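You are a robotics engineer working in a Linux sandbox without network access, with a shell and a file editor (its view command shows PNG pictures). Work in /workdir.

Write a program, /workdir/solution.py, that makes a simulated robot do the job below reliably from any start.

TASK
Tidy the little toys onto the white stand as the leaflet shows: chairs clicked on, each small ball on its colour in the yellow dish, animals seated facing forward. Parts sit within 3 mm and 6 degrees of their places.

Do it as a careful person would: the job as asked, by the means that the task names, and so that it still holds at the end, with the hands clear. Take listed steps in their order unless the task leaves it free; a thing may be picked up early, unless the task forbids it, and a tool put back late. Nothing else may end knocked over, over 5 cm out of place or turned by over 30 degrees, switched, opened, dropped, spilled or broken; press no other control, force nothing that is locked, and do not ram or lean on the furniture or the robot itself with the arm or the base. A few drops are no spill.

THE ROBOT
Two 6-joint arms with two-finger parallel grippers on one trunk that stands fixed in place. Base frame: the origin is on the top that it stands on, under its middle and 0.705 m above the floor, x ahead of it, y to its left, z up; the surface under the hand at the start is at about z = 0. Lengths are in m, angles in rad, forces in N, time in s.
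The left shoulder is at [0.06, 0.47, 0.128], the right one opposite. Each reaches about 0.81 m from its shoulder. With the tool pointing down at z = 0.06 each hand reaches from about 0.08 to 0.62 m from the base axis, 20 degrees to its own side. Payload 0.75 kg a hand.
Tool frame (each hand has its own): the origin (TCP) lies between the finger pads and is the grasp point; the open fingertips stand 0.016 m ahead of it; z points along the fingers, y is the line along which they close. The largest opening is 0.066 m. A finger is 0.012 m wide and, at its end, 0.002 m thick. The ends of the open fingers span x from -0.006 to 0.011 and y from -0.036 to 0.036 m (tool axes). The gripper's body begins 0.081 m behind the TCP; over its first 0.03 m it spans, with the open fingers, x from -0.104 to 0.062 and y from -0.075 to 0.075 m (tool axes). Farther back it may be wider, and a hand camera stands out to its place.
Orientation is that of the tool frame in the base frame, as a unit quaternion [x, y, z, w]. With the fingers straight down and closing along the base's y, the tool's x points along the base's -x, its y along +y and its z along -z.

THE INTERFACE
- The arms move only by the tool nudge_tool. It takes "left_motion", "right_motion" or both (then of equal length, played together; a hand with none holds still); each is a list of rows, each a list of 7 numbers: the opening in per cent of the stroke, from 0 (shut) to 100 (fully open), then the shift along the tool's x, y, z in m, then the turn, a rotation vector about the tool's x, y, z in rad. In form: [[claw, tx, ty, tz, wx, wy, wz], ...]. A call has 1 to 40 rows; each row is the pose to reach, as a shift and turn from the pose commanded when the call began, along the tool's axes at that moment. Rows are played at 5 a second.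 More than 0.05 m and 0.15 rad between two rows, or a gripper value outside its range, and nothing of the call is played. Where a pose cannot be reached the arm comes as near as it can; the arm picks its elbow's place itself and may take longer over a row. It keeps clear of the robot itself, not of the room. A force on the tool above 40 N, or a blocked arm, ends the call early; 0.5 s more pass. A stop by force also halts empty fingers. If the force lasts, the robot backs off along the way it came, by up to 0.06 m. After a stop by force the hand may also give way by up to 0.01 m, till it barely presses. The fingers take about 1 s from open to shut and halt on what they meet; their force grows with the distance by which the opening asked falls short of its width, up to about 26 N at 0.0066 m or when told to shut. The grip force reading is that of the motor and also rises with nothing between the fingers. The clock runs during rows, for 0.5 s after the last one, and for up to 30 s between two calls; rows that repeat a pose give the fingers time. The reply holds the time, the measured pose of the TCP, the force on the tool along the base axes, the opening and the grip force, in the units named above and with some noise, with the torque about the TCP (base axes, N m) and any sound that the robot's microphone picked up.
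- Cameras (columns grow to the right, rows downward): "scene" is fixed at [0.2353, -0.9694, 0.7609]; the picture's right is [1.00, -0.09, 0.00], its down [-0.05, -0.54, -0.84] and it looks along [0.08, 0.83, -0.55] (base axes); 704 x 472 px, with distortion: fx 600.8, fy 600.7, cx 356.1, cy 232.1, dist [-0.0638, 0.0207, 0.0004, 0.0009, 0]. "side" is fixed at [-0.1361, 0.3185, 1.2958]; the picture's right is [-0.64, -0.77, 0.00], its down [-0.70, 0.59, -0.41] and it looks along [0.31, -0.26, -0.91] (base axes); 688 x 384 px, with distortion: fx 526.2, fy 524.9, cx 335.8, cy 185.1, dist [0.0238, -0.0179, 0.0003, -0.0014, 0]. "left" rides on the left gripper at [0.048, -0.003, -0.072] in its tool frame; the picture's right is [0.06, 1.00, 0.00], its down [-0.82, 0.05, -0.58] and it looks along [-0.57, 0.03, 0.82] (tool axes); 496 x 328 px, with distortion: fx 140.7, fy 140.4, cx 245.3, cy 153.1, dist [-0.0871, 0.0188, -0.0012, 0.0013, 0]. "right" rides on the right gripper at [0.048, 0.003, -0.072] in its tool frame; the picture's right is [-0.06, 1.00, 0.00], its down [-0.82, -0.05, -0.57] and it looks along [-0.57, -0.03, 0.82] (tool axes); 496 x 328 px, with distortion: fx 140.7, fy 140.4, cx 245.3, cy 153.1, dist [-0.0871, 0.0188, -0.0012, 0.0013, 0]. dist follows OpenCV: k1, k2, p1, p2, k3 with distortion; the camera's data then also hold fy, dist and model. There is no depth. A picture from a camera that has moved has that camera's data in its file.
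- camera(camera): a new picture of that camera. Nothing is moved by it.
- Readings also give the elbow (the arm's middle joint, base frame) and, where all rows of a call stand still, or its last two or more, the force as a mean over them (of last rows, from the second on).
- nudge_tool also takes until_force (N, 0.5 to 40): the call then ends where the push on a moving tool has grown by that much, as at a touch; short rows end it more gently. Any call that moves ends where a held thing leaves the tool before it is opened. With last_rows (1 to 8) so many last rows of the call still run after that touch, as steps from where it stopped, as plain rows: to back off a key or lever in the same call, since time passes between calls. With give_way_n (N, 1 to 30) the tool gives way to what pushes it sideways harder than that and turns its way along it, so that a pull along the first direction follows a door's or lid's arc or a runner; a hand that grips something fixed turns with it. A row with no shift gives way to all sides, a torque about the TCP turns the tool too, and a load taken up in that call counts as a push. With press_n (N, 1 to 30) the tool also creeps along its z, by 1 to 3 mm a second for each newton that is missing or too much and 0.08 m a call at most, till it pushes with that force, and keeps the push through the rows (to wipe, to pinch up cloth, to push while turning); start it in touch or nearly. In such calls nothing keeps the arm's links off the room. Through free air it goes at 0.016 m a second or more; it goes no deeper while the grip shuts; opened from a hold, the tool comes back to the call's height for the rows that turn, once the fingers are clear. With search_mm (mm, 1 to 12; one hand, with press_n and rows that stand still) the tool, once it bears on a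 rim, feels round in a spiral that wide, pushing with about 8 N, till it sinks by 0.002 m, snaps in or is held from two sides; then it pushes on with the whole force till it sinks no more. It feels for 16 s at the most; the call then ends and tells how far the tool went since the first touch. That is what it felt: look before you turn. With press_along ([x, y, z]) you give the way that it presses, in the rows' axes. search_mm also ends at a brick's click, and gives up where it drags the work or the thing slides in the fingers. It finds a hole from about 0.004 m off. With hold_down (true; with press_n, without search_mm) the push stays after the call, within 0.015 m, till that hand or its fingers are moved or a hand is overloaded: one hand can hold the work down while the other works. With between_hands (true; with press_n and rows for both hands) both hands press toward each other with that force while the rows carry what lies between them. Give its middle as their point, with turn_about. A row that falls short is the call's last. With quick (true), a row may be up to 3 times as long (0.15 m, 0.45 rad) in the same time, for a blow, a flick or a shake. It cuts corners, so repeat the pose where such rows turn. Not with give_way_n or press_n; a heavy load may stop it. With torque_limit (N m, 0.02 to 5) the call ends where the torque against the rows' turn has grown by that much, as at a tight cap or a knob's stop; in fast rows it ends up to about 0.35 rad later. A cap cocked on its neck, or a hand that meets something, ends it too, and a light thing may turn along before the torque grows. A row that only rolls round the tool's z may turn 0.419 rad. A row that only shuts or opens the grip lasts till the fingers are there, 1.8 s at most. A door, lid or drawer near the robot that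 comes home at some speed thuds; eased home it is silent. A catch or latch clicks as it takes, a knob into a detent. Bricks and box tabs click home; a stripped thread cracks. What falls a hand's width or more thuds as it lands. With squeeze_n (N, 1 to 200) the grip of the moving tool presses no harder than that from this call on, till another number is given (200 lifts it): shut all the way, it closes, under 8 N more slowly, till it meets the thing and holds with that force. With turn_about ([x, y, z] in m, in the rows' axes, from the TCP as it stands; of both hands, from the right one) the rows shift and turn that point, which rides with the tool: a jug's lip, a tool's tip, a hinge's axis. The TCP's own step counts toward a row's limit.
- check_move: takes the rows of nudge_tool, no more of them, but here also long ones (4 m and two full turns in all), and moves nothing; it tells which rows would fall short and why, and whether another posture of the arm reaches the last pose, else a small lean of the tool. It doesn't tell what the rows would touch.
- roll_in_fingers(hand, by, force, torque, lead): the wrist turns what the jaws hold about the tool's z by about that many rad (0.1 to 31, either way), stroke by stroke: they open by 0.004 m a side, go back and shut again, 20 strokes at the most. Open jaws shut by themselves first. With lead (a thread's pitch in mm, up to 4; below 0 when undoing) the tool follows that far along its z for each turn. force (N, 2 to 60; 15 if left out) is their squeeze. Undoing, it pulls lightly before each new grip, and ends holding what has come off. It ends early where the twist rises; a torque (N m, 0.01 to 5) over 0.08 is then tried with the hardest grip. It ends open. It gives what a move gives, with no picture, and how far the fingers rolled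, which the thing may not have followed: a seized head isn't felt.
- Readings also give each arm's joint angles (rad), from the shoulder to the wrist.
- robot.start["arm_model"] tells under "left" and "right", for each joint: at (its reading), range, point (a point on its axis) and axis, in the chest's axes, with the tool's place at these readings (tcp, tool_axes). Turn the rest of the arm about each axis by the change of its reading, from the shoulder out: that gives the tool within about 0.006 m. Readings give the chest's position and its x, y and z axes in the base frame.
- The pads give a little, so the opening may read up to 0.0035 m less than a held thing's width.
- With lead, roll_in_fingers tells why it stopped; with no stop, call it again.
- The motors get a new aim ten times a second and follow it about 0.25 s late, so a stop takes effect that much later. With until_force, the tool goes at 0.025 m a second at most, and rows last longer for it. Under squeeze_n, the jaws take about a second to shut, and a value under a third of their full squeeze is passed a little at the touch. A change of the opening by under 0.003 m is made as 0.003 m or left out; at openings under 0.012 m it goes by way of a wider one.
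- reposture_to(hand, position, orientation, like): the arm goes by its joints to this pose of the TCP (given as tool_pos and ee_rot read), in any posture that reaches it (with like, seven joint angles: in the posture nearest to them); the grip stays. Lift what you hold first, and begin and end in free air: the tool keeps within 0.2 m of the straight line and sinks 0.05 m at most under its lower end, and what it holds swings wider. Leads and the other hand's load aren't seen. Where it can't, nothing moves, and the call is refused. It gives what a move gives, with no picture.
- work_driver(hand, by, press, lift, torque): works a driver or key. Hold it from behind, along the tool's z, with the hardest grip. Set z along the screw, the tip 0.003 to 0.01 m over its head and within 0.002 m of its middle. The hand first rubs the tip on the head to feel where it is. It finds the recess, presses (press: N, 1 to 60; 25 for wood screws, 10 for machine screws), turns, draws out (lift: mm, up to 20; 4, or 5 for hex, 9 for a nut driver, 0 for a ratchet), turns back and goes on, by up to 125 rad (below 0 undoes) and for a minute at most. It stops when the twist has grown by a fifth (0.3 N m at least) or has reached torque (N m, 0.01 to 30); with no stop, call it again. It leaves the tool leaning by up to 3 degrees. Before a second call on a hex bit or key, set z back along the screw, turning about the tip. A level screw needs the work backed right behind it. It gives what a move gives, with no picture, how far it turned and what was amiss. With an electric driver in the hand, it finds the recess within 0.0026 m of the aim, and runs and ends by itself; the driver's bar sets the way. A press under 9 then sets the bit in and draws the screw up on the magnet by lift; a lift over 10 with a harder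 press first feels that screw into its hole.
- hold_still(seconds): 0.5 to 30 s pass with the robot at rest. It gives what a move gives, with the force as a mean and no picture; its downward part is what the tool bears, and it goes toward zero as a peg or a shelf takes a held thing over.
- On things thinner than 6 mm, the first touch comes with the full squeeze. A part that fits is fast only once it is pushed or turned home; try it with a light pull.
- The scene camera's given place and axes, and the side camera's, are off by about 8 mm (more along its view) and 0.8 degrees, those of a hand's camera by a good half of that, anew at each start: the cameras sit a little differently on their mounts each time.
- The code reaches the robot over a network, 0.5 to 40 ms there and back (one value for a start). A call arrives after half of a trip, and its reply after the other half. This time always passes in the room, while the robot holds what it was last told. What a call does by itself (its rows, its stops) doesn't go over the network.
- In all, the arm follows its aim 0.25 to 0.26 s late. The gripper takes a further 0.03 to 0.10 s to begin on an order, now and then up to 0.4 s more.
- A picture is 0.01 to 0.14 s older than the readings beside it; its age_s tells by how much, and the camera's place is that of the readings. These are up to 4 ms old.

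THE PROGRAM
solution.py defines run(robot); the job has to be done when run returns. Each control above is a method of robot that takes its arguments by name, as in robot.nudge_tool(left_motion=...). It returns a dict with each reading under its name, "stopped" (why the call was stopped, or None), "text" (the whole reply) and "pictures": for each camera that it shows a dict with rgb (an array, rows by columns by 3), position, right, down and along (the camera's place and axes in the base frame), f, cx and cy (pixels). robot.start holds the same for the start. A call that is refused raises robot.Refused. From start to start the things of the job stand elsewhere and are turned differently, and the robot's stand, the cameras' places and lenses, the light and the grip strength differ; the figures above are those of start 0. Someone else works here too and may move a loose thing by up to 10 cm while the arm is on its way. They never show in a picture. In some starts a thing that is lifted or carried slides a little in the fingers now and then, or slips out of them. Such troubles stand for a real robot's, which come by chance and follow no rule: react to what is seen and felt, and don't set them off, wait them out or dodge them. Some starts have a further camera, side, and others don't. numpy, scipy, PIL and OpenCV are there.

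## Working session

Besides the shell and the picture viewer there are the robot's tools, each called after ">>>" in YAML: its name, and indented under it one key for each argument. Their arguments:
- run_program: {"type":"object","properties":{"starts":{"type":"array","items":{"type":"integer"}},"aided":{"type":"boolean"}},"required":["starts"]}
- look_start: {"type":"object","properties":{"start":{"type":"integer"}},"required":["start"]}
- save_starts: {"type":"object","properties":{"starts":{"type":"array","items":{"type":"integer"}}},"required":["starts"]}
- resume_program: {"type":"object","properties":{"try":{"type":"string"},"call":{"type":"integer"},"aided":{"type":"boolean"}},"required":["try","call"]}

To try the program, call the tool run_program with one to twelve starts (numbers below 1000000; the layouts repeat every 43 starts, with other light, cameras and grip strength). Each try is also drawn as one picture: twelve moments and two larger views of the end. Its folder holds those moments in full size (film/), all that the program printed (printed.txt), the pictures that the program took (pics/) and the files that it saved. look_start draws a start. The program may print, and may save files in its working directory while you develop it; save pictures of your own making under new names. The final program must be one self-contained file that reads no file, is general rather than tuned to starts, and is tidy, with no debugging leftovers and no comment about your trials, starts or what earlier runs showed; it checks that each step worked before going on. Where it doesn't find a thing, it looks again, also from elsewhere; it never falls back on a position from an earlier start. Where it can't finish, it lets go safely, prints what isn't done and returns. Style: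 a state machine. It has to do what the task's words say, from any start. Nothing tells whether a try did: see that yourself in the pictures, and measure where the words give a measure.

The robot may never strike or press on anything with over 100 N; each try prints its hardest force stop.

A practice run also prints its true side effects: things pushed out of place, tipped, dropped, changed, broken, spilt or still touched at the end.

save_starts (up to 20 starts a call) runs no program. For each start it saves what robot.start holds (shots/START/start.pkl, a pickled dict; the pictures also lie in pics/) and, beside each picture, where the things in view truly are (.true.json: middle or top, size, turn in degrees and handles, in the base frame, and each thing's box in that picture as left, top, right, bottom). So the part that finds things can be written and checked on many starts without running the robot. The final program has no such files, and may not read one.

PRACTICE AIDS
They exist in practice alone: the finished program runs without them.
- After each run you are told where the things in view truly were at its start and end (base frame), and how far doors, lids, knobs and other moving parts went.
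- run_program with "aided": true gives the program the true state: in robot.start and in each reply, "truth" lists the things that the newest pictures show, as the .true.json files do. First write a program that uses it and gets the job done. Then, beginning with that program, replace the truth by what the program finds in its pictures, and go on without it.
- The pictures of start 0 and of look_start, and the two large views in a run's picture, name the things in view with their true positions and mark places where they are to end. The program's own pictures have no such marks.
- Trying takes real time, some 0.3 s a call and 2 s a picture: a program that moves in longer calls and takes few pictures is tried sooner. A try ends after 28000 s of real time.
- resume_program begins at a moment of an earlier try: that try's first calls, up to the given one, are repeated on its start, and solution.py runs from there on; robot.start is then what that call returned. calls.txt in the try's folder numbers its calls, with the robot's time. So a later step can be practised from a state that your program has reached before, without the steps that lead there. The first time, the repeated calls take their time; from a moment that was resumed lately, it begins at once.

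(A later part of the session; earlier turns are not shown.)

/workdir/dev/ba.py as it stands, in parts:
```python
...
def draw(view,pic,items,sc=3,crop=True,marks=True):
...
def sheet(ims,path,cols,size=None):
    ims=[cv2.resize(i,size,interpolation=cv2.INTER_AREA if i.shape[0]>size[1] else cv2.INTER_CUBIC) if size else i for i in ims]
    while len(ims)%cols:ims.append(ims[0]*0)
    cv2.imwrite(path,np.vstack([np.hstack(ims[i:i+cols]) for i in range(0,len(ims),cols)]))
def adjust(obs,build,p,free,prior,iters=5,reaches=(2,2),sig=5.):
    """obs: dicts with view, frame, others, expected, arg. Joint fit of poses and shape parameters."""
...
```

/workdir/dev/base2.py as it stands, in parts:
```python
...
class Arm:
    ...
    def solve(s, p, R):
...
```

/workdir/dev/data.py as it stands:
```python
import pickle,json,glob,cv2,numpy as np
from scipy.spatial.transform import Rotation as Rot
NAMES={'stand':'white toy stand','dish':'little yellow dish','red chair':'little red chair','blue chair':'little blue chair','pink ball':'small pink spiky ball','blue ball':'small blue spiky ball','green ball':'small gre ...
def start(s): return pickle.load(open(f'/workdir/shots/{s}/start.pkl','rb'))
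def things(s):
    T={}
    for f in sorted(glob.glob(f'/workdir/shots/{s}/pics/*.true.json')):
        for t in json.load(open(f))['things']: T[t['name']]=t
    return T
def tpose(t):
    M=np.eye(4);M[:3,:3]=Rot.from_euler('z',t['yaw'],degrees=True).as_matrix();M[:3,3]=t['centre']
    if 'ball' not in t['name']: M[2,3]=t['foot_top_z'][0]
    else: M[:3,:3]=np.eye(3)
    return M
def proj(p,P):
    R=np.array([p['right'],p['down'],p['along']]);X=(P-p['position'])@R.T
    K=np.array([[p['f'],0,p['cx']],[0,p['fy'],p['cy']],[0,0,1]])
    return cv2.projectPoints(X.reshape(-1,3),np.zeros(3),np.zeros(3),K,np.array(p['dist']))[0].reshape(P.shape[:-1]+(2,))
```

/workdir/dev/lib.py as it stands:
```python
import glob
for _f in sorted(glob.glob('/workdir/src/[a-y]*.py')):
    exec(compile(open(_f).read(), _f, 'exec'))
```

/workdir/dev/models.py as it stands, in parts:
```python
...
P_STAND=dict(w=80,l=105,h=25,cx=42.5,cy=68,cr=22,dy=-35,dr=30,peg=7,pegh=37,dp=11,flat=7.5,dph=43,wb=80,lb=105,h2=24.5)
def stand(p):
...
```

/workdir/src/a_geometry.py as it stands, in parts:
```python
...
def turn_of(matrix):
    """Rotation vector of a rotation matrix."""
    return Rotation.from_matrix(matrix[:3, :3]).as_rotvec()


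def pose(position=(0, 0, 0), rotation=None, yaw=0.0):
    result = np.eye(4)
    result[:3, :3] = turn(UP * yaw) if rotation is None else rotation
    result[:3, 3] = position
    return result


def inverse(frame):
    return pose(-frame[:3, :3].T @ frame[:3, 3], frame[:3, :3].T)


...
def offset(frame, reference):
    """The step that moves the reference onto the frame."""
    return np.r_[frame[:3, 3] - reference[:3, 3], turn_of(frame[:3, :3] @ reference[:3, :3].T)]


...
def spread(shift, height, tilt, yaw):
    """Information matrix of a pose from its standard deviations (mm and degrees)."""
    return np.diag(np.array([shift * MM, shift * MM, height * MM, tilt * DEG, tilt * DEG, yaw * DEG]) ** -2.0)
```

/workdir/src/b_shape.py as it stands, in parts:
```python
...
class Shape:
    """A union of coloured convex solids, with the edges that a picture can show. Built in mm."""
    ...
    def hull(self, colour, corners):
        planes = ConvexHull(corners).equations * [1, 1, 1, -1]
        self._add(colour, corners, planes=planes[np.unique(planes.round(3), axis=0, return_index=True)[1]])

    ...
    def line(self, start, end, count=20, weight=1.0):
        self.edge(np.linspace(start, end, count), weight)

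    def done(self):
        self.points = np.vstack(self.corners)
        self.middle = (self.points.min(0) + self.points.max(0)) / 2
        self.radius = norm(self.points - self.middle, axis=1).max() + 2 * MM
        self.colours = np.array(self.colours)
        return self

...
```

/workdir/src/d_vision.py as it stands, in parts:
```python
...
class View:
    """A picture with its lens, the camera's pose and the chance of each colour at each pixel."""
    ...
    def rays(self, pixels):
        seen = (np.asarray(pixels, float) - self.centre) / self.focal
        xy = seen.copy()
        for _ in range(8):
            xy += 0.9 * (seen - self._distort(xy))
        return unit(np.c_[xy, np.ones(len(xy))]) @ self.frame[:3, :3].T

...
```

View /workdir/v/a.png

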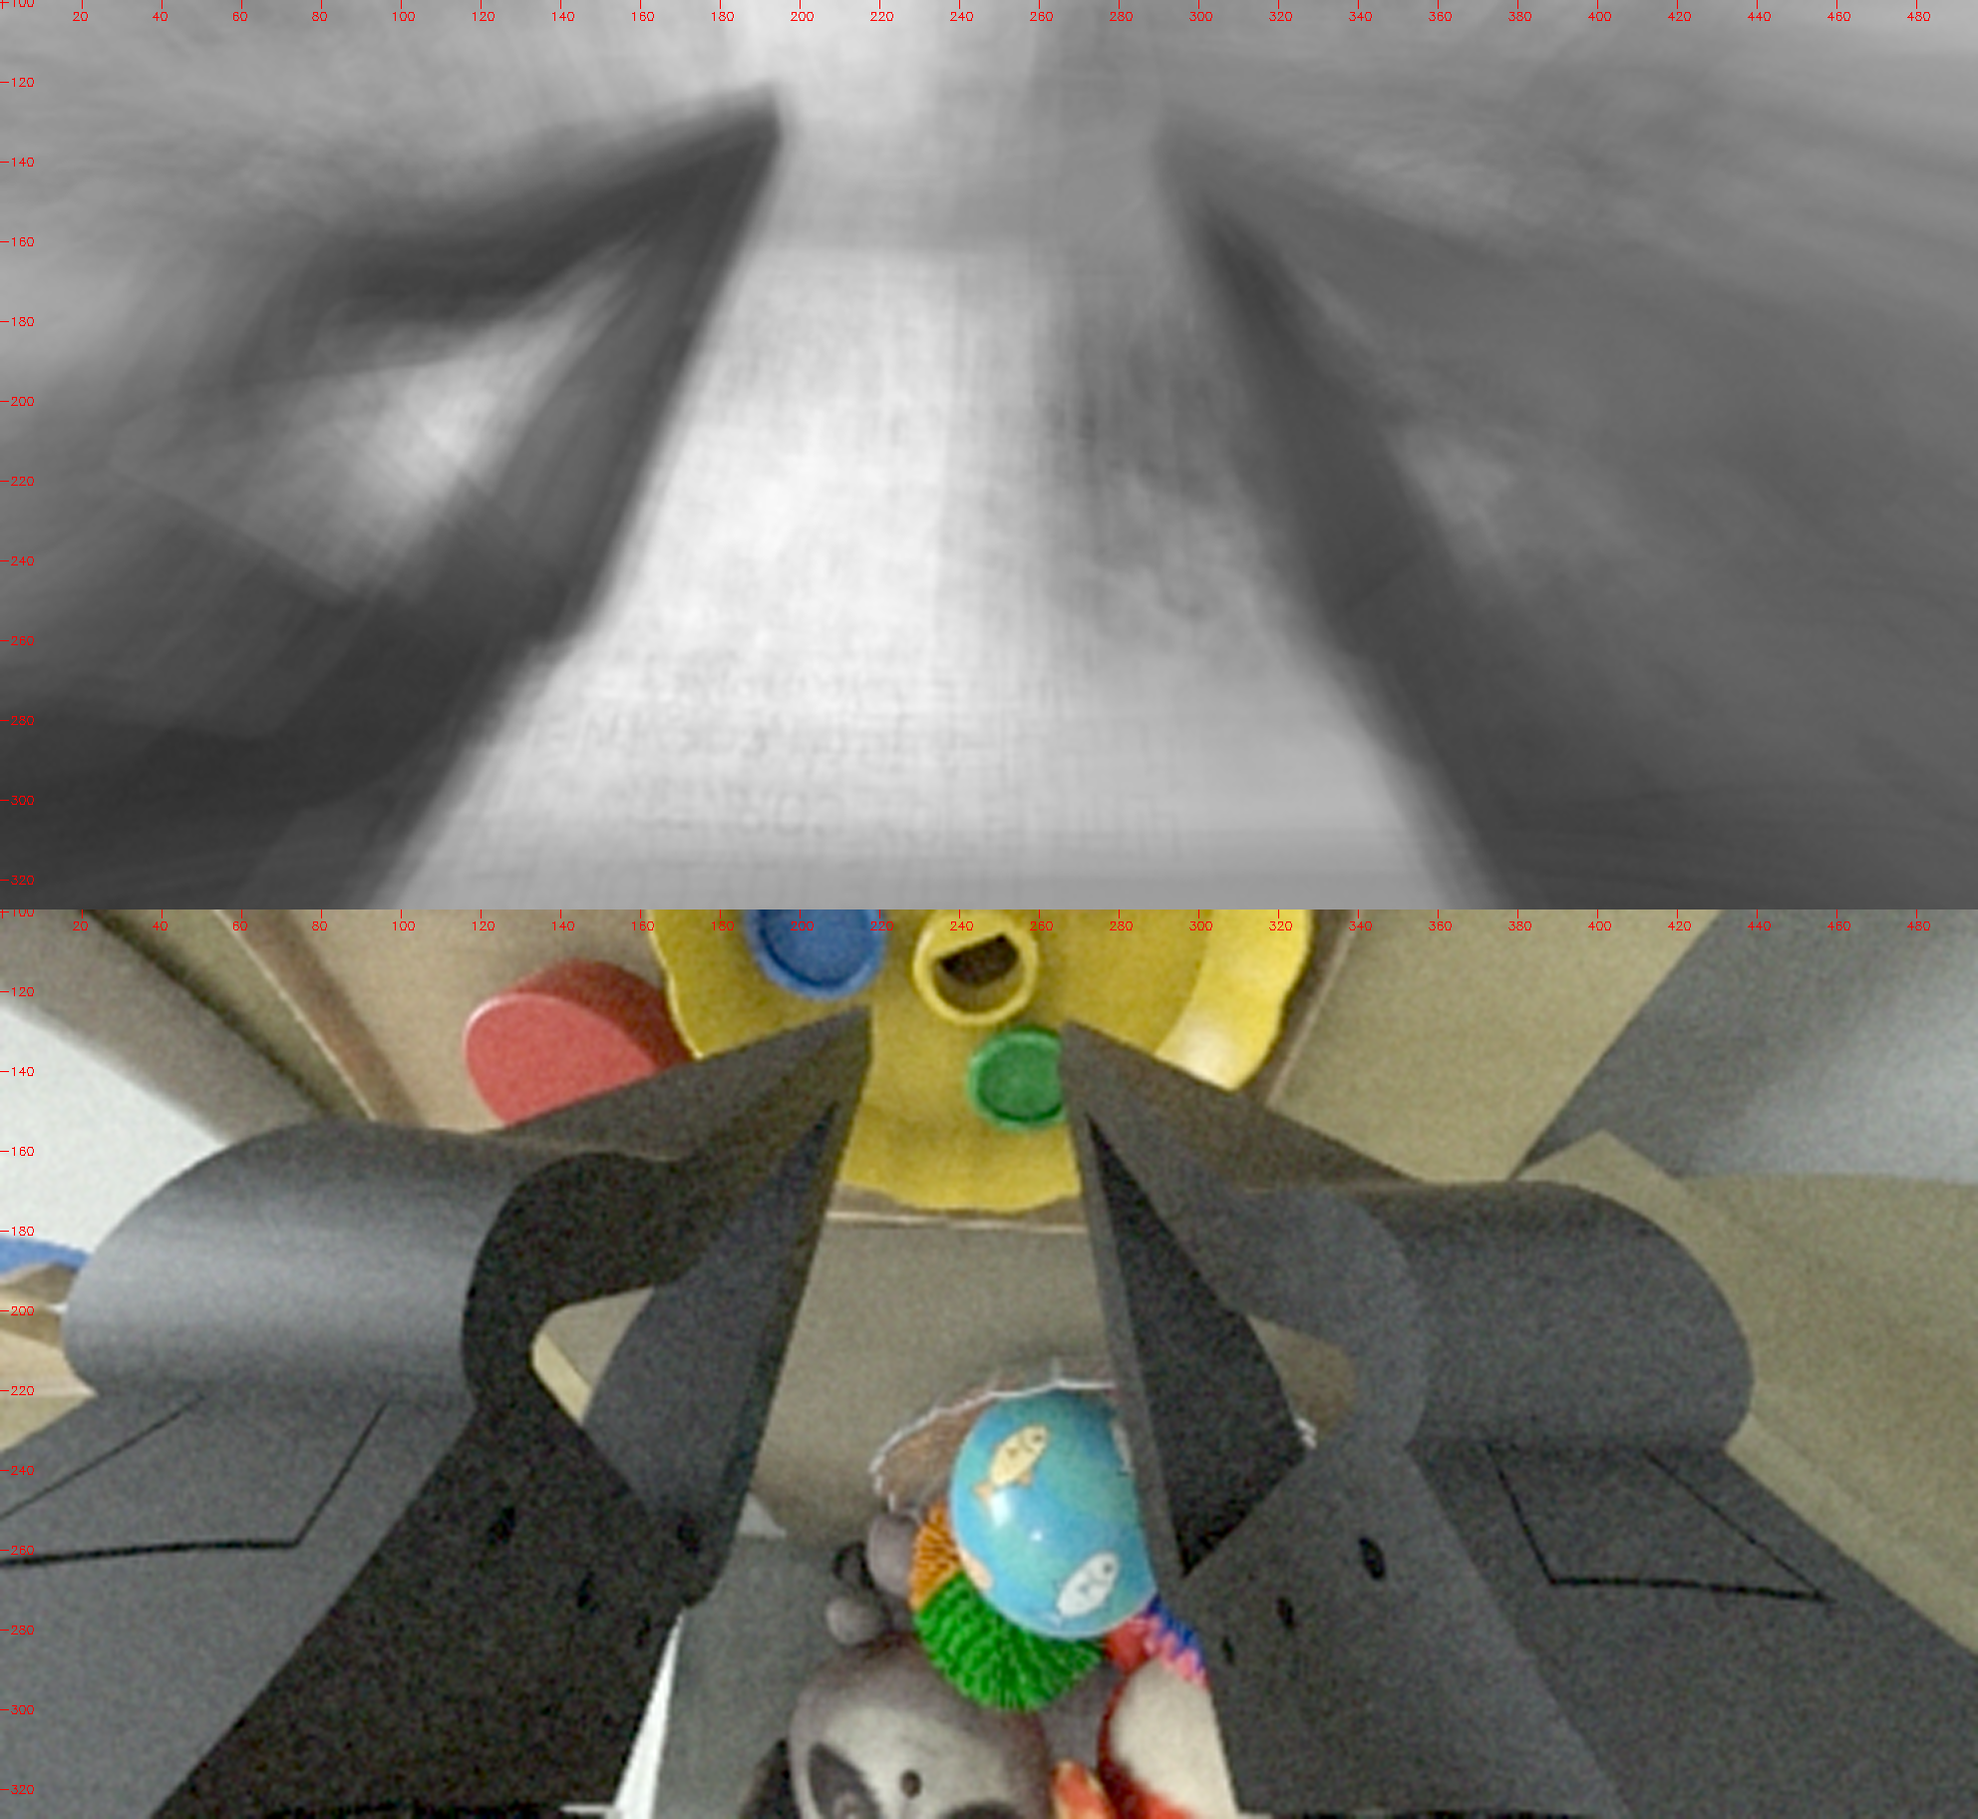

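```bash
cd /workdir && python3 - <<'E'
import sys;sys.path.insert(0,'/workdir/dev')
from ba import *
L=pickle.load(open('runs/005_start0/log.pkl','rb'))
np.set_printoptions(precision=2)
for i,e in enumerate(L):
    if e['what']=='look':
        s=e['side'];st=e['last'];T=pose(st[s+'_tool_pos'],Rotation.from_quat(st[s+'_ee_rot']).as_matrix());v=View(e['r']['pictures'][s])
        M=inverse(T)@v.frame
        if i in(2,4,66,70,76,78,80,84,86):print(i,s,M[:3,3]*1000,turn_of(M)/DEG,e['r']['pictures'][s]['age_s'])
mount=pose((.048,-.003,-.072),Rotation.from_matrix([[0.059, -0.8162, -0.575], [0.9982, 0.0485, 0.034], [0.0, -0.576, 0.8175]]).as_matrix())
v=View(L[76]['r']['pictures']['left'],mount)
P={'A':[(194,123),(217.5,123.6)],'B':[(195.5,133.5),(218.3,135.3)],'C':[(139.5,269.5),(177.5,272.8)],'G':[(36.5,221),(119,224.8)],
'hole':[(46,251.5),(125.5,253.5)],'knee':[(106,160.5),(167,162)],'top':[(80,157),(147,160)],'win':[(65,206),(133,209)]}
def tri(ob):
    A=0;b=0
    for px,dy in ob:
        d=v.rays([px])[0];Q=np.eye(3)-np.outer(d,d);A=A+Q;b=b+Q@(mount[:3,3]-[0,dy,0])
    return np.linalg.solve(A,b)*1000
for k,(a,b) in P.items():print(k,tri([(a,-.03305),(b,-.01645)]))
# shut picture (090) against half open (092)
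P={'E':[((220/2,(1085-656)/2-.5)),(15,201.5)],'F':[((230/2,(1110-656)/2-.5)),(24,220.3)],'D':[(345/2,(972-656)/2),(122,155.3)],'mark':[(353/2,(1186-656)/2),(74,258.5)]}
for k,(a,b) in P.items():print(k,tri([(a,0),(b,-.01645)]))
E
```

```text
2 left [ 49.13  -2.83 -70.73] [-28.13 -26.51  83.73] 0.121
4 left [ 49.32  -3.03 -70.56] [-28.17 -26.52  83.68] 0.109
66 left [ 49.44  -2.58 -70.85] [-28.1  -26.58  83.68] 0.103
70 left [ 49.65  -2.44 -70.78] [-28.04 -26.51  83.73] 0.122
76 left [ 49.33  -2.52 -70.68] [-28.01 -26.61  83.58] 0.129
78 left [ 49.27  -2.82 -70.68] [-28.03 -26.43  83.63] 0.117
80 left [ 49.41  -2.92 -70.58] [-28.11 -26.45  83.62] 0.125
84 right [ 49.17   2.36 -72.93] [-26.83 -28.63  90.26] 0.112
86 right [ 49.24   1.99 -72.89] [-26.88 -28.63  90.29] 0.11
A [ 7.39 -3.65 19.71]
B [-0.46 -3.17 18.04]
C [-26.97 -11.03 -56.28]
G [ 19.4  -10.69 -59.  ]
hole [ 12.58 -10.62 -61.97]
knee [ 25.11  -4.87 -45.47]
top [ 27.93  -7.53 -48.23]
win [ 18.22 -10.92 -54.8 ]
E [ 26.15 -24.42 -59.65]
F [ 21.98 -25.55 -60.27]
D [ 21.53 -23.57 -38.85]
mark [ 21.15 -12.28 -65.38]
```

```bash
cd /workdir && cat >> dev/models.py <<'E'
P_FING=dict(xt0=-2,xt1=7,y0=0.3,th=2,zt=16.5,xc=-26,yc=8,xd=21,yd=21,xk=24,yk=4)
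def fingers(p,gap):
    s=Shape();g=type('P',(),p)
    for k in(-1,1):
        P=lambda x,y,z:np.array([x,k*(y+gap/2),z])
        a,b,c,d=P(g.xt1,g.y0,g.zt),P(g.xt1,g.y0+g.th,g.zt),P(g.xt0,g.y0,g.zt),P(g.xt0,g.y0+g.th,g.zt)
        C,D,K=P(g.xc,g.yc,-56),P(g.xd,g.yd,-39),P(g.xk,g.yk,-44)
        s.hull('black',[a,b,c,d,C,D,K,P(g.xc,24,-56),P(15,9,-60),P(15,24,-60)])
        s.hull('black',[P(x,y+yy,z) for x,z,y in((22,-40,4),(28,-47,5),(28,-55,8),(21,-60,9),(20,-80,10),(-24,-80,10),(-24,-58,10)) for yy in(0,25-y)])
        mix=lambda u,v,f:u+(v-u)*f
        s.line(mix(b,D,.03),mix(b,D,.9),70);s.line(mix(c,C,.03),mix(c,C,.9),80);s.line(mix(a,c,.15),mix(a,c,.85),8,3);s.line(mix(a,K,.03),mix(a,K,.8),60)
    return s.done()
E
cat > m_fing.py <<'E'
import sys;sys.path.insert(0,'/workdir/dev')
from ba import *
def tp(st,s):return pose(st[s+'_tool_pos'],Rotation.from_quat(st[s+'_ee_rot']).as_matrix())
obs=[]
for s in range(0,30):
    st=data.start(s)
    for side in('left','right'):
        p=st['pictures'][side];v=View(p);v.frame=inverse(tp(st,side))@v.frame
        obs.append(dict(view=v,pic=p,frame=np.eye(4),expected=np.eye(4),arg=round(st[side+'_finger_gap']*1000,1)))
pr=spread(2.5,2.5,.35,.35);sh=fingers(P_FING,66)
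for o in obs:o['frame']=Fit([o['view']],sh,np.eye(4),pr,(),(14,10,6,4)).frame
p=adjust(obs,fingers,P_FING,['xt0','xt1','y0','xc','yc','xd','yd'],pr,4,(4,2.5,2),2)
print(np.array([offset(o['frame'],np.eye(4))/[MM,MM,MM,DEG,DEG,DEG] for o in obs]).std(0),np.sort([o['fit'].support for o in obs])[:10]*100)
L=pickle.load(open('runs/005_start0/log.pkl','rb'));ims=[]
for i in(76,78,80):
    e=L[i];pic=e['r']['pictures']['left'];v=View(pic);v.frame=obs[0]['view'].frame
    sh=fingers(p,e['last']['left_finger_gap']*1000);f=Fit([v],sh,obs[0]['frame'],pr,expected=np.eye(4));print(offset(f.frame,np.eye(4))/[MM,MM,MM,DEG,DEG,DEG],f.support)
    ims.append(draw(v,pic,[(sh,obs[0]['frame'])],2,False)[200:600])
for o in obs[3:6]:ims.append(draw(o['view'],o['pic'],[(fingers(p,66),o['frame'])],2,False)[200:600])
sheet(ims,'v/a.png',2)
E
time python3 m_fing.py
```

```text
0 60 of 60 [75.5 29.3] step 3.00
1 60 of 60 [92.3 20.7] step 1.21
2 60 of 60 [94.1 17.1] step 0.19
3 60 of 60 [94.1 17. ] step 0.06
xt0=-1.27(0.14), xt1=8.45(0.11), y0=-0.13(0.12), xc=-26.19(0.67), yc=6.49(0.36), xd=19.92(0.24), yd=24.87(0.75)
[4.1 2.6 4.4 0.2 0.2 0.2] [81.2 84.7 87.9 89.2 90.  90.1 90.3 90.3 90.4 90.6]
[ 1.6 -2.7  1.2 -0.1  0.2  0.3] 0.9565786131793186
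[ 2.2 -2.8 -1.4 -0.1 -0.1  0.2] 0.5722504316897863
[ 2.2 -2.7 -0.5 -0.1  0.1  0.3] 0.9443022269629952
real	0m8.770s
user	0m8.264s
sys	0m0.708s
```

View /workdir/v/a.png

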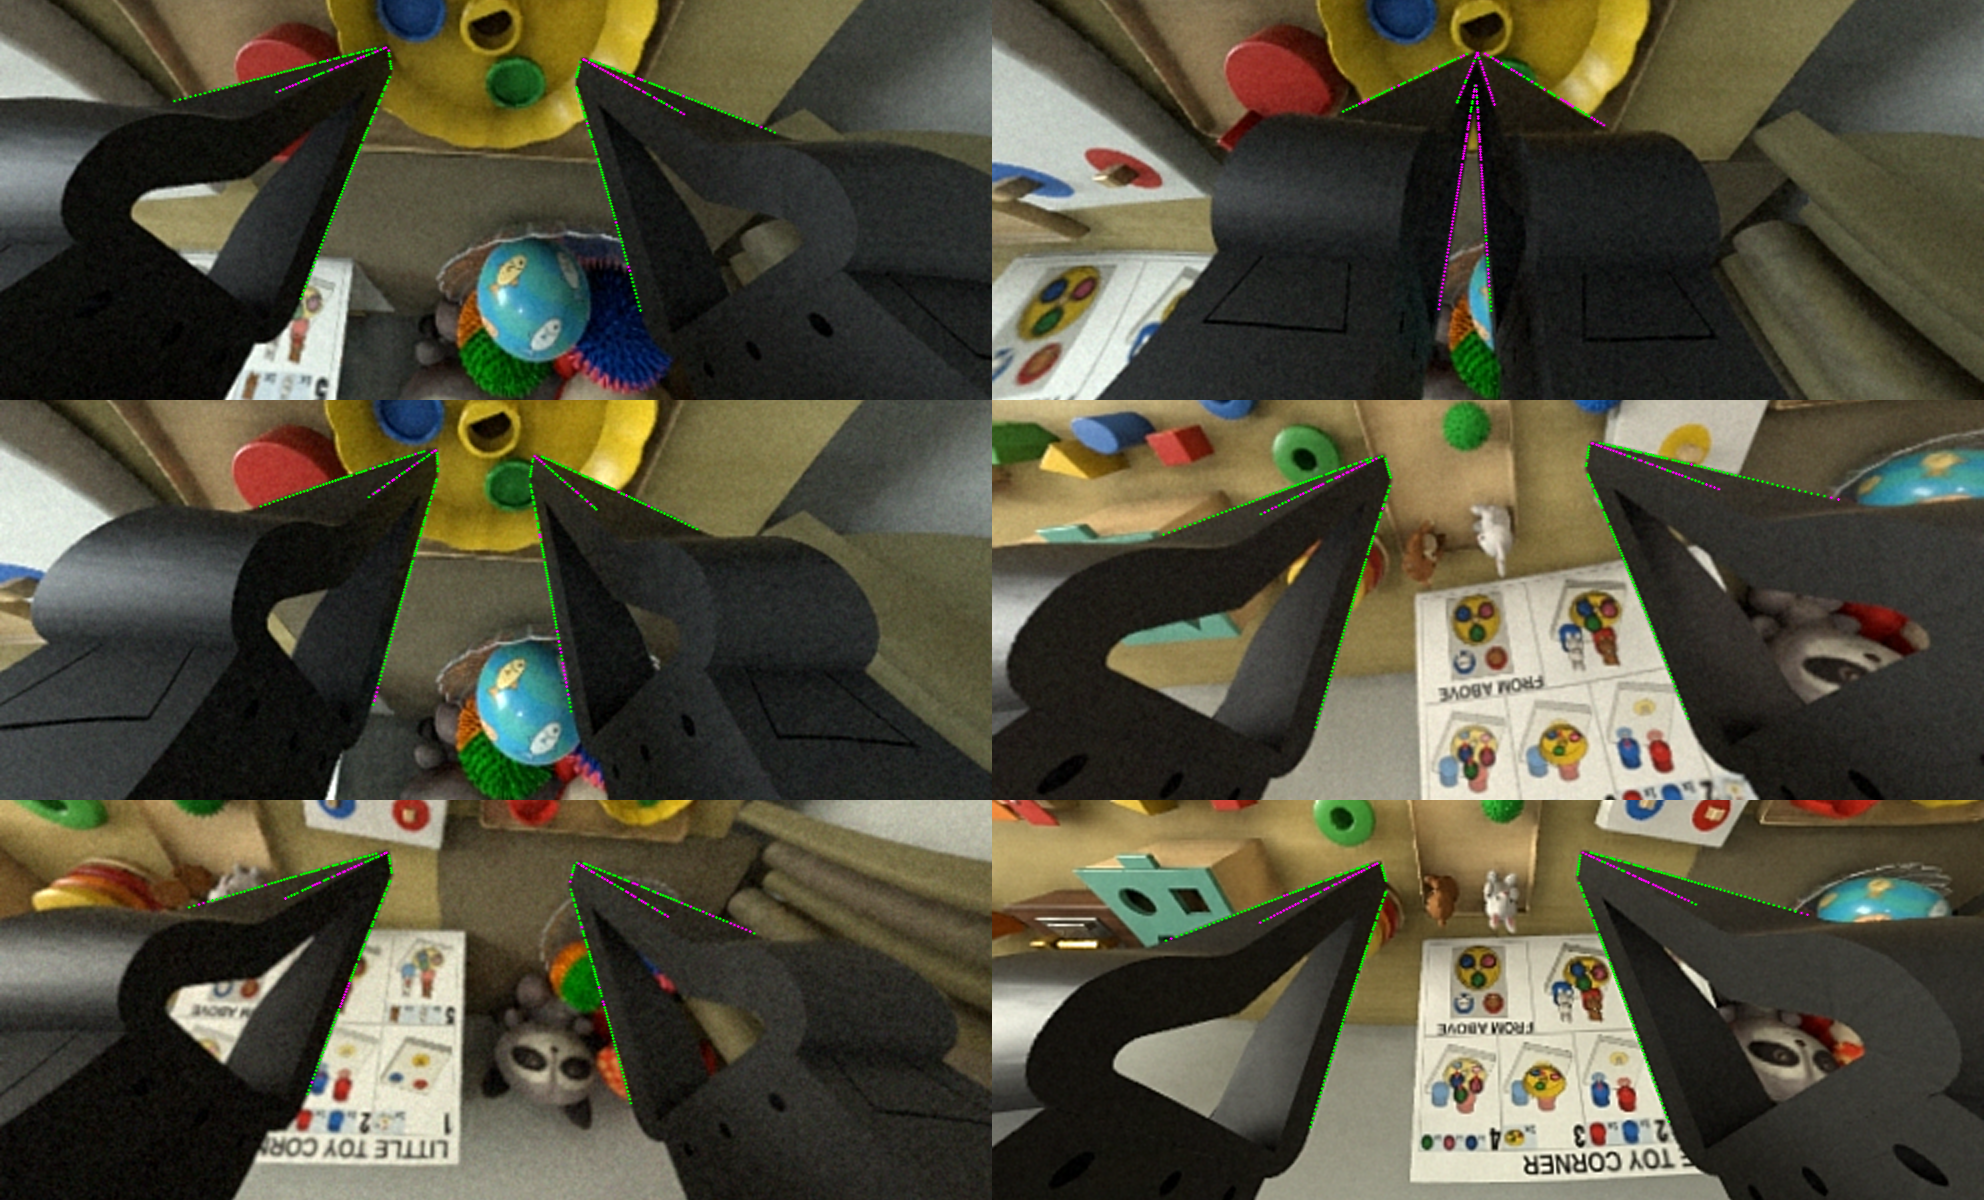

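```bash
cd /workdir && cat >> dev/ba.py <<'E'
P_FING.update(xt0=-1.27,xt1=8.45,y0=0.1,xc=-26.2,yc=6.5,xd=19.9,yd=24.9)
U=np.array([MM,MM,MM,DEG,DEG,DEG])
def tp(st,s):return pose(st[s+'_tool_pos'],Rotation.from_quat(st[s+'_ee_rot']).as_matrix())
def mount_of(st,side):
    v=View(st['pictures'][side]);v.frame=inverse(tp(st,side))@v.frame
    f=Fit([v],fingers(P_FING,st[side+'_finger_gap']*1000),np.eye(4),spread(4,4,.3,.3),(),(18,14,10,6,4,2.5,2))
    return inverse(f.frame)@v.frame, v.frame
def load_run(path):
    D=pickle.load(open(path+'/log.pkl','rb'));st=D['start'];M={s:mount_of(st,s) for s in('left','right')};out=[]
    for e in D['log']:
        if e['what']!='look' or e['cam'] not in M:continue
        s=e['cam'];pic=e['r']['pictures'][s];v=View(pic);T=v.frame@inverse(M[s][1]);T=tp(e['last'],s);v.frame=T@M[s][0]
        gap=e['last'][s+'_finger_gap']*1000
        out.append(dict(view=v,pic=pic,tool=T,mount=M[s][0],tag=e['tag'],q=e['q'],qc=e['qc'],side=s,gap=gap,truth={t['name']:t for t in e['r'].get('truth',[])},hand=(fingers(P_FING,gap),T),run=path,start=st))
    return out
E
cat > m_stand.py <<'E'
import sys;sys.path.insert(0,'/workdir/dev')
from ba import *
obs=[]
sh=stand(P_STAND)
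for r in('006_start3','006_start8'):
    for o in load_run('runs/'+r):
        t=o['truth'].get('white toy stand')
        if not t:continue
        M=data.tpose(t);o['true']=M;o['others']=[o['hand']]
        best=None
        for yaw in(-5,0,5):
            D=o['tool']@pose(yaw=yaw*DEG)@inverse(o['tool'])
            f=Fit([o['view']],sh,D@M,spread(10,10,2,4),o['others'],(14,10,7,5,3,2))
            if best is None or f.count>best.count:best=f
        o['frame']=best.frame
        if best.support>.4 and best.count>80:obs.append(o)
p=adjust(obs,stand,P_STAND,['cx','cy','cr','dy','dr','peg','pegh','dp','flat','dph','h2','wb','lb','l'],spread(30,30,10,10),5,(2.5,2),3)
sh=stand(p)
for o in obs:
    Tt=o['true']@inverse(o['frame'])@o['tool'];d=offset(Tt,o['tool'])/U;R=o['tool'][:3,:3]
    print(o['run'][-1],o['tag'][-5:],'%.2f %3d'%(o['fit'].support,o['fit'].count),'q',o['q'].round(1),'world',d,'toolrot',R.T@d[3:],'lag',((o['qc']-o['q'])*1000).round())
sheet([draw(o['view'],o['pic'],[(sh,o['frame']),o['hand']],2,False) for o in obs[10:34:6]],'v/a.png',2)
pickle.dump([{k:o[k] for k in('true','frame','tool','q','qc','run','side','mount','tag')}|dict(info=o['fit'].information) for o in obs],open('dev/standobs.pkl','wb'))
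E
time python3 m_stand.py
```

```text
0 59 of 59 [73.5 29.2] step 2.08
1 59 of 59 [92.3 20.6] step 0.59
2 59 of 59 [93.7 19.1] step 0.31
3 59 of 59 [93.5 19. ] step 0.16
4 59 of 59 [93.6 19. ] step 0.08
cx=42.00(0.03), cy=66.07(0.05), cr=21.66(0.02), dy=-38.01(0.06), dr=29.70(0.02), peg=6.04(0.03), pegh=35.68(0.10), dp=9.98(0.05), flat=5.89(0.12), dph=40.28(0.18), h2=23.47(0.06), wb=81.39(0.80), lb=104.80(0.09), l=104.89(0.04)
3  bear 0.97  92 q [ 1.1  0.7  0.9  0.4  1.7 -2.1] world [ 2.4 -0.6  6.1  0.4  0.   4.3] toolrot [-1.4 -0.1 -4. ] lag [-3.  4.  7. 10. -4. -7.]
3  bear 0.98 138 q [ 1.3  0.3  1.7  0.1  0.8 -0.2] world [-0.3  0.1 -0.2 -0.7  2.1  3.8] toolrot [ 0.5 -0.3 -4.4] lag [  4. -27.   4.  -1.  -1.   6.]
3  bear 0.84 201 q [ 1.4  0.3  1.7 -0.3  0.9  0.8] world [ 0.  -0.7 -1.1 -1.6  1.3  4. ] toolrot [ 0.1 -0.1 -4.5] lag [  0.  12. -16.  11.   7.  -4.]
3  bear 0.90 120 q [ 1.5  0.4  1.4 -0.5  1.2  1.5] world [-2.8 -1.1  3.  -2.5  0.7  3.5] toolrot [ 0.8  0.3 -4.2] lag [ -2.  13. -15.   5.   4.   2.]
3  bear 0.92 152 q [ 1.5  0.7  1.  -0.4  1.6  2. ] world [-2.2 -2.4  1.9 -1.8 -0.6  4. ] toolrot [ 0.   0.3 -4.4] lag [-6.  3. -2. 12. -0. -1.]
3  bear 0.87 166 q [ 1.5  0.1  2.1 -1.3  0.5  1.7] world [ 0.4 -0.9 -1.6 -2.3  2.4  2.7] toolrot [-0.1 -0.3 -4.3] lag [-2. 11.  9.  0. -8.  5.]
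3  bear 0.84 157 q [ 1.7  0.4  1.7 -1.   1.1  1.9] world [-5.9  0.6  0.9 -4.   0.5  1.9] toolrot [ 1.  -0.5 -4.3] lag [ 0.  3. -2. 11. -6. -4.]
3  bear 0.78  98 q [ 1.7  0.8  1.  -0.8  1.8  2. ] world [-6.5 -1.9  2.3 -3.9 -1.3  2.5] toolrot [ 0.7  0.2 -4.8] lag [-3.  0.  0.  8.  0.  4.]
3  dish 0.77 118 q [ 0.4 -0.3  2.4  0.   1.  -1.2] world [1.1 1.5 1.3 0.5 0.2 4.2] toolrot [ 0.1  0.5 -4.2] lag [  8.  18. -13. -12.  -1.  15.]
3 stand 0.96 410 q [ 0.9  0.3  1.6 -0.   1.3 -2.2] world [-0.2 -0.7 -0.9  0.2 -0.   4.3] toolrot [ 0.2  0.  -4.3] lag [ 5. 17.  5.  0. -9.  1.]
3 stand 0.95 495 q [ 0.9  0.4  1.5 -0.   1.3 -1.2] world [-0.  -0.7 -1.2  0.1 -0.   4.2] toolrot [ 0.1  0.2 -4.2] lag [ 3. 12. -9. -1.  3.  6.]
3 stand 0.97 469 q [ 0.9  0.4  1.4  0.   1.3 -0.2] world [ 0.1 -0.6 -1.2  0.1 -0.1  4.4] toolrot [-0.1  0.  -4.4] lag [ -1.  16. -14.  -2.   5.   6.]
3 stand 0.97 392 q [0.9 0.4 1.4 0.  1.3 0.8] world [-0.1 -0.7 -1.1  0.1 -0.4  4.4] toolrot [-0.  -0.4 -4.4] lag [ -3. -12.   4.  -1.  -3.   7.]
3 stand 0.97 483 q [0.8 0.4 1.5 0.  1.3 1.9] world [-0.  -0.4 -1.1  0.2 -0.6  4.2] toolrot [ 0.3 -0.4 -4.2] lag [ -3. -27.   7.   1.  -2.  -0.]
3 stand 0.97 529 q [ 0.9  0.3  1.6 -0.   1.2  3. ] world [-0.1 -0.3 -1.   0.2 -0.3  4.3] toolrot [ 0.3 -0.  -4.3] lag [  1. -23.   4.   0.   2.   1.]
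3 stand 0.95 344 q [ 0.8  0.6  1.1  0.3  1.7 -2.5] world [ 0.2 -0.  -1.3  2.1 -0.3  3.8] toolrot [ 0.3  0.1 -4.4] lag [-2.  9. -7. -1.  6. -4.]
3 stand 0.93 384 q [ 0.7  0.4  1.6  0.5  1.2 -1.7] world [ 0.2 -0.4 -1.5  1.4  1.3  3.8] toolrot [ 0.1  0.2 -4.2] lag [ -0. -32.  11.  -3. -10.   8.]
3 stand 0.94 364 q [ 0.8  0.1  1.9  0.3  0.7 -0.5] world [-0.  -0.7 -1.4 -0.6  1.7  3.7] toolrot [ 0.1  0.1 -4.1] lag [  4. -19.   3.  -9.  -3.   9.]
3 stand 0.96 357 q [ 1.1  0.2  1.8 -0.4  0.9  1.2] world [-0.2 -1.  -0.9 -1.8 -0.1  4. ] toolrot [-0.1 -0.3 -4.4] lag [ -2.  13. -13.   4.   4.  -4.]
3 stand 0.96 431 q [ 1.1  0.5  1.4 -0.4  1.5  2.1] world [-0.1 -1.3 -1.3 -0.9 -1.8  4. ] toolrot [ 0.2 -0.4 -4.4] lag [  1.  10. -12.   3.   9.   1.]
3 stand 0.97 459 q [ 0.9  0.7  1.  -0.1  1.9  2.9] world [-0.3 -0.5 -1.1  0.9 -2.1  3.7] toolrot [ 0.5 -0.  -4.3] lag [-1.  8. -2. -0.  1.  3.]
3 fine 0.96 480 q [1.  0.4 1.3 0.  1.4 1. ] world [ 0.2 -0.1 -1.8  0.1 -0.4  4.3] toolrot [-0.1 -0.3 -4.3] lag [ -4. -29.  -6.   6.  -5.  -2.]
3 fine 0.96 471 q [ 1.   0.4  1.3 -0.   1.4  1. ] world [-0.  -0.1 -1.7  0.  -0.5  4.4] toolrot [-0.  -0.4 -4.4] lag [ -6. -31.  11.   1. -10.  -3.]
3 fine 0.97 492 q [1.  0.4 1.3 0.  1.4 1. ] world [ 0.  -0.3 -1.5  0.1 -0.3  4.3] toolrot [-0.1 -0.3 -4.3] lag [-1. -1.  8.  0.  3. -4.]
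3 fine 0.96 466 q [ 1.1  0.4  1.3 -0.   1.4  1.1] world [-0.  -0.3 -2.1  0.1 -0.4  4.3] toolrot [-0.1 -0.4 -4.3] lag [-0. -0.  5.  9. -3. -8.]
3 fine 0.96 478 q [1.1 0.4 1.3 0.  1.4 1.1] world [ 0.5 -0.1 -1.9  0.1 -0.4  4.4] toolrot [-0.1 -0.4 -4.4] lag [-3. 14. -9.  0.  1. -1.]
3 fine 0.97 478 q [ 1.1  0.4  1.3 -0.   1.4  1. ] world [ 0.1 -0.5 -1.7  0.1 -0.4  4.4] toolrot [-0.1 -0.3 -4.4] lag [ -1. -23. -14.   3.   5.  -1.]
3 fine 0.97 500 q [ 1.   0.4  1.3 -0.   1.4  1. ] world [-0.2 -0.4 -1.5  0.1 -0.5  4.3] toolrot [-0.1 -0.4 -4.3] lag [  2. -31.  -7.   4.   2.  -2.]
3 fine 0.96 487 q [ 1.   0.5  1.3 -0.   1.4  1. ] world [ 0.  -0.1 -1.6 -0.  -0.4  4.3] toolrot [ 0.  -0.4 -4.3] lag [  4. -27.   8.  -1.  -4.  -1.]
3 fine 0.96 489 q [1.  0.4 1.3 0.  1.4 1. ] world [ 0.  -0.4 -1.6  0.1 -0.4  4.3] toolrot [-0.1 -0.4 -4.3] lag [  3.  -2. -17.   1.   8.  -0.]
3 fine 0.95 462 q [1.  0.4 1.3 0.  1.4 1. ] world [-0.  -0.4 -1.7 -0.  -0.4  4.3] toolrot [ 0.  -0.4 -4.3] lag [-2. -3. 12.  1. -2. -1.]
3 fine 0.96 456 q [1.  0.4 1.3 0.  1.4 1.1] world [-0.1 -0.  -1.7  0.1 -0.4  4.3] toolrot [-0.1 -0.4 -4.3] lag [ -5. -22.   3.   4.  -7.  -8.]
3 fine 0.97 485 q [ 1.   0.4  1.3 -0.   1.4  1. ] world [ 0.  -0.3 -1.7  0.  -0.4  4.4] toolrot [ 0.  -0.4 -4.4] lag [  0. -15.  10.   2.   1.  -2.]
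8 abbit 0.96 187 q [ 1.1  0.1  2.2  1.4  0.3 -1.6] world [11.   4.5  2.1 -0.4 -4.8  0.6] toolrot [-3.4 -0.6  3.3] lag [  4.   5.   6. -14.  -8.  22.]
8 abbit 0.72 213 q [ 1.5  0.1  2.1 -1.3  0.5  1.7] world [-4.9  3.6 -7.5  2.8 -0.7 -2.6] toolrot [0.6 1.8 3.4] lag [-1.  1. 10. 11. -8. -2.]
8 abbit 0.73 153 q [ 1.7  0.4  1.7 -1.   1.1  1.9] world [ -7.4   4.2 -12.7   4.8   2.5  -3.3] toolrot [0.  3.7 5.2] lag [ 2. 10. -5.  3. -3.  6.]
8 abbit 0.63  90 q [ 1.6  0.7  1.1 -0.8  1.7  2. ] world [ -9.3  -3.8 -11.6   4.4   6.7  -3.9] toolrot [-1.1  4.7  7.5] lag [-5.  6. -1. 12. -4. -4.]
8 stand 0.97 392 q [ 0.9  0.5  1.2 -0.   1.4 -2.2] world [-4.9 -4.2  0.  -4.1  1.6 -5.6] toolrot [-4.1 -1.6  5.6] lag [ 1.  7. -4.  3. -4. -7.]
8 stand 0.96 509 q [ 0.9  0.6  1.1 -0.   1.4 -1.2] world [-4.7 -3.9  0.  -4.3  1.9 -5.9] toolrot [-0.6 -4.7  5.9] lag [ 1. 10. -8.  4.  2.  5.]
8 stand 0.98 505 q [ 0.9  0.7  1.  -0.   1.5 -0.1] world [-4.1 -3.9  0.1 -4.5  1.6 -6.1] toolrot [ 3.6 -3.1  6.1] lag [  0.  10. -11.   1.   3.   3.]
8 stand 0.97 441 q [0.9 0.7 1.  0.  1.5 0.9] world [-4.2 -3.4  0.5 -4.8  1.2 -5.7] toolrot [4.8 1.  5.8] lag [ -1. -26.  15.  -3. -10.   8.]
8 stand 0.96 506 q [0.9 0.6 1.2 0.  1.4 1.9] world [-4.3 -3.7  0.3 -4.7  0.9 -5.6] toolrot [1.6 4.4 5.7] lag [ -2. -29.   6.  -1.  -6.   8.]
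8 stand 0.97 524 q [ 0.9  0.5  1.3 -0.   1.4  3. ] world [-4.7 -4.1  0.1 -4.3  1.2 -5.3] toolrot [-3.1  3.1  5.4] lag [  1. -29.   6.   3.  -4.   5.]
8 stand 0.98 445 q [ 0.7  0.5  1.3  0.4  1.3 -1.6] world [ 1.  -3.2  5.6 -6.3 -2.1 -3.7] toolrot [-3.4 -3.7  5.6] lag [-4.  8. -3.  5. -3. -2.]
8 stand 0.95 410 q [ 0.8  0.3  1.7  0.2  0.8 -0.5] world [ 0.9 -0.8  4.5 -2.9 -2.2 -3.6] toolrot [ 0.7 -3.5  3.7] lag [  2. -22.   3.  -4.  -4.   5.]
8 stand 0.95 413 q [ 1.1  0.4  1.5 -0.4  1.   1.1] world [-6.4 -0.8 -3.  -0.6  1.8 -5. ] toolrot [2.9 1.7 4.1] lag [  0.  10. -10.   3.   7.  -4.]
8 stand 0.96 462 q [ 1.1  0.7  0.9 -0.4  1.7  2. ] world [-6.5 -1.8 -7.3 -1.8  4.8 -6.3] toolrot [0.2 4.4 6.8] lag [ 2.  6. -4.  2.  1.  2.]
8 fine 0.96 402 q [ 1.   0.4  1.3 -0.   1.4  1. ] world [-5.6 -5.5  0.1 -4.2  2.  -5.6] toolrot [4.2 2.  5.6] lag [ 2. -3.  2.  2. -7. -5.]
8 fine 0.97 398 q [ 1.   0.4  1.3 -0.   1.4  1. ] world [-5.9 -5.6 -0.1 -4.2  2.2 -5.5] toolrot [4.2 2.1 5.6] lag [ -3.   9. -11.   3.   8.   1.]
8 fine 0.96 405 q [1.  0.4 1.3 0.  1.4 1. ] world [-5.6 -5.6 -0.4 -4.3  1.9 -5.4] toolrot [4.3 1.9 5.4] lag [ 0.  7. -1.  3. -4.  1.]
8 fine 0.97 398 q [ 1.1  0.4  1.3 -0.   1.4  1.1] world [-5.7 -5.4  0.1 -4.2  2.2 -5.6] toolrot [4.2 2.2 5.5] lag [  1. -21.  -6.   6.  -2.  -3.]
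8 fine 0.97 387 q [ 1.1  0.4  1.3 -0.   1.4  1.1] world [-5.6 -5.5 -0.  -4.2  2.1 -5.5] toolrot [4.3 2.1 5.5] lag [-5. -2. -1.  6.  5. -0.]
8 fine 0.96 400 q [1.  0.4 1.3 0.  1.4 1. ] world [-5.7 -5.7  0.  -4.1  2.1 -5.5] toolrot [4.1 2.  5.6] lag [ -0. -25.   2.   1.  -3.  -2.]
8 fine 0.97 400 q [1.  0.4 1.3 0.  1.4 1. ] world [-5.7 -5.7  0.3 -4.3  2.1 -5.4] toolrot [4.3 2.  5.5] lag [ -1. -28.  -3.   2.  -3.  -5.]
8 fine 0.97 414 q [ 1.   0.5  1.3 -0.   1.4  1. ] world [-5.6 -5.4 -0.5 -4.1  2.1 -5.5] toolrot [4.1 2.1 5.5] lag [-1.  8. -4.  1. -0.  3.]
8 fine 0.96 404 q [1.  0.4 1.3 0.  1.4 1. ] world [-5.7 -5.4  0.  -4.2  2.  -5.5] toolrot [4.2 2.  5.5] lag [-3. -6.  7.  2. -6. -2.]
8 fine 0.97 402 q [1.  0.4 1.3 0.  1.4 1. ] world [-5.6 -5.8  0.2 -4.2  2.1 -5.6] toolrot [4.2 2.1 5.5] lag [ 2. -7. -7.  0. -1.  5.]
8 fine 0.97 395 q [ 1.   0.4  1.3 -0.   1.4  1. ] world [-5.9 -5.6 -0.1 -4.2  2.2 -5.5] toolrot [4.2 2.1 5.5] lag [ 0. -5.  0.  5. -3. -2.]
8 fine 0.97 412 q [ 1.   0.4  1.3 -0.   1.4  1. ] world [-5.7 -5.4 -0.1 -4.1  2.  -5.5] toolrot [4.2 2.  5.5] lag [ 3. -6. 10.  3. -4.  5.]
real	0m22.293s
user	0m22.023s
sys	0m0.487s
```

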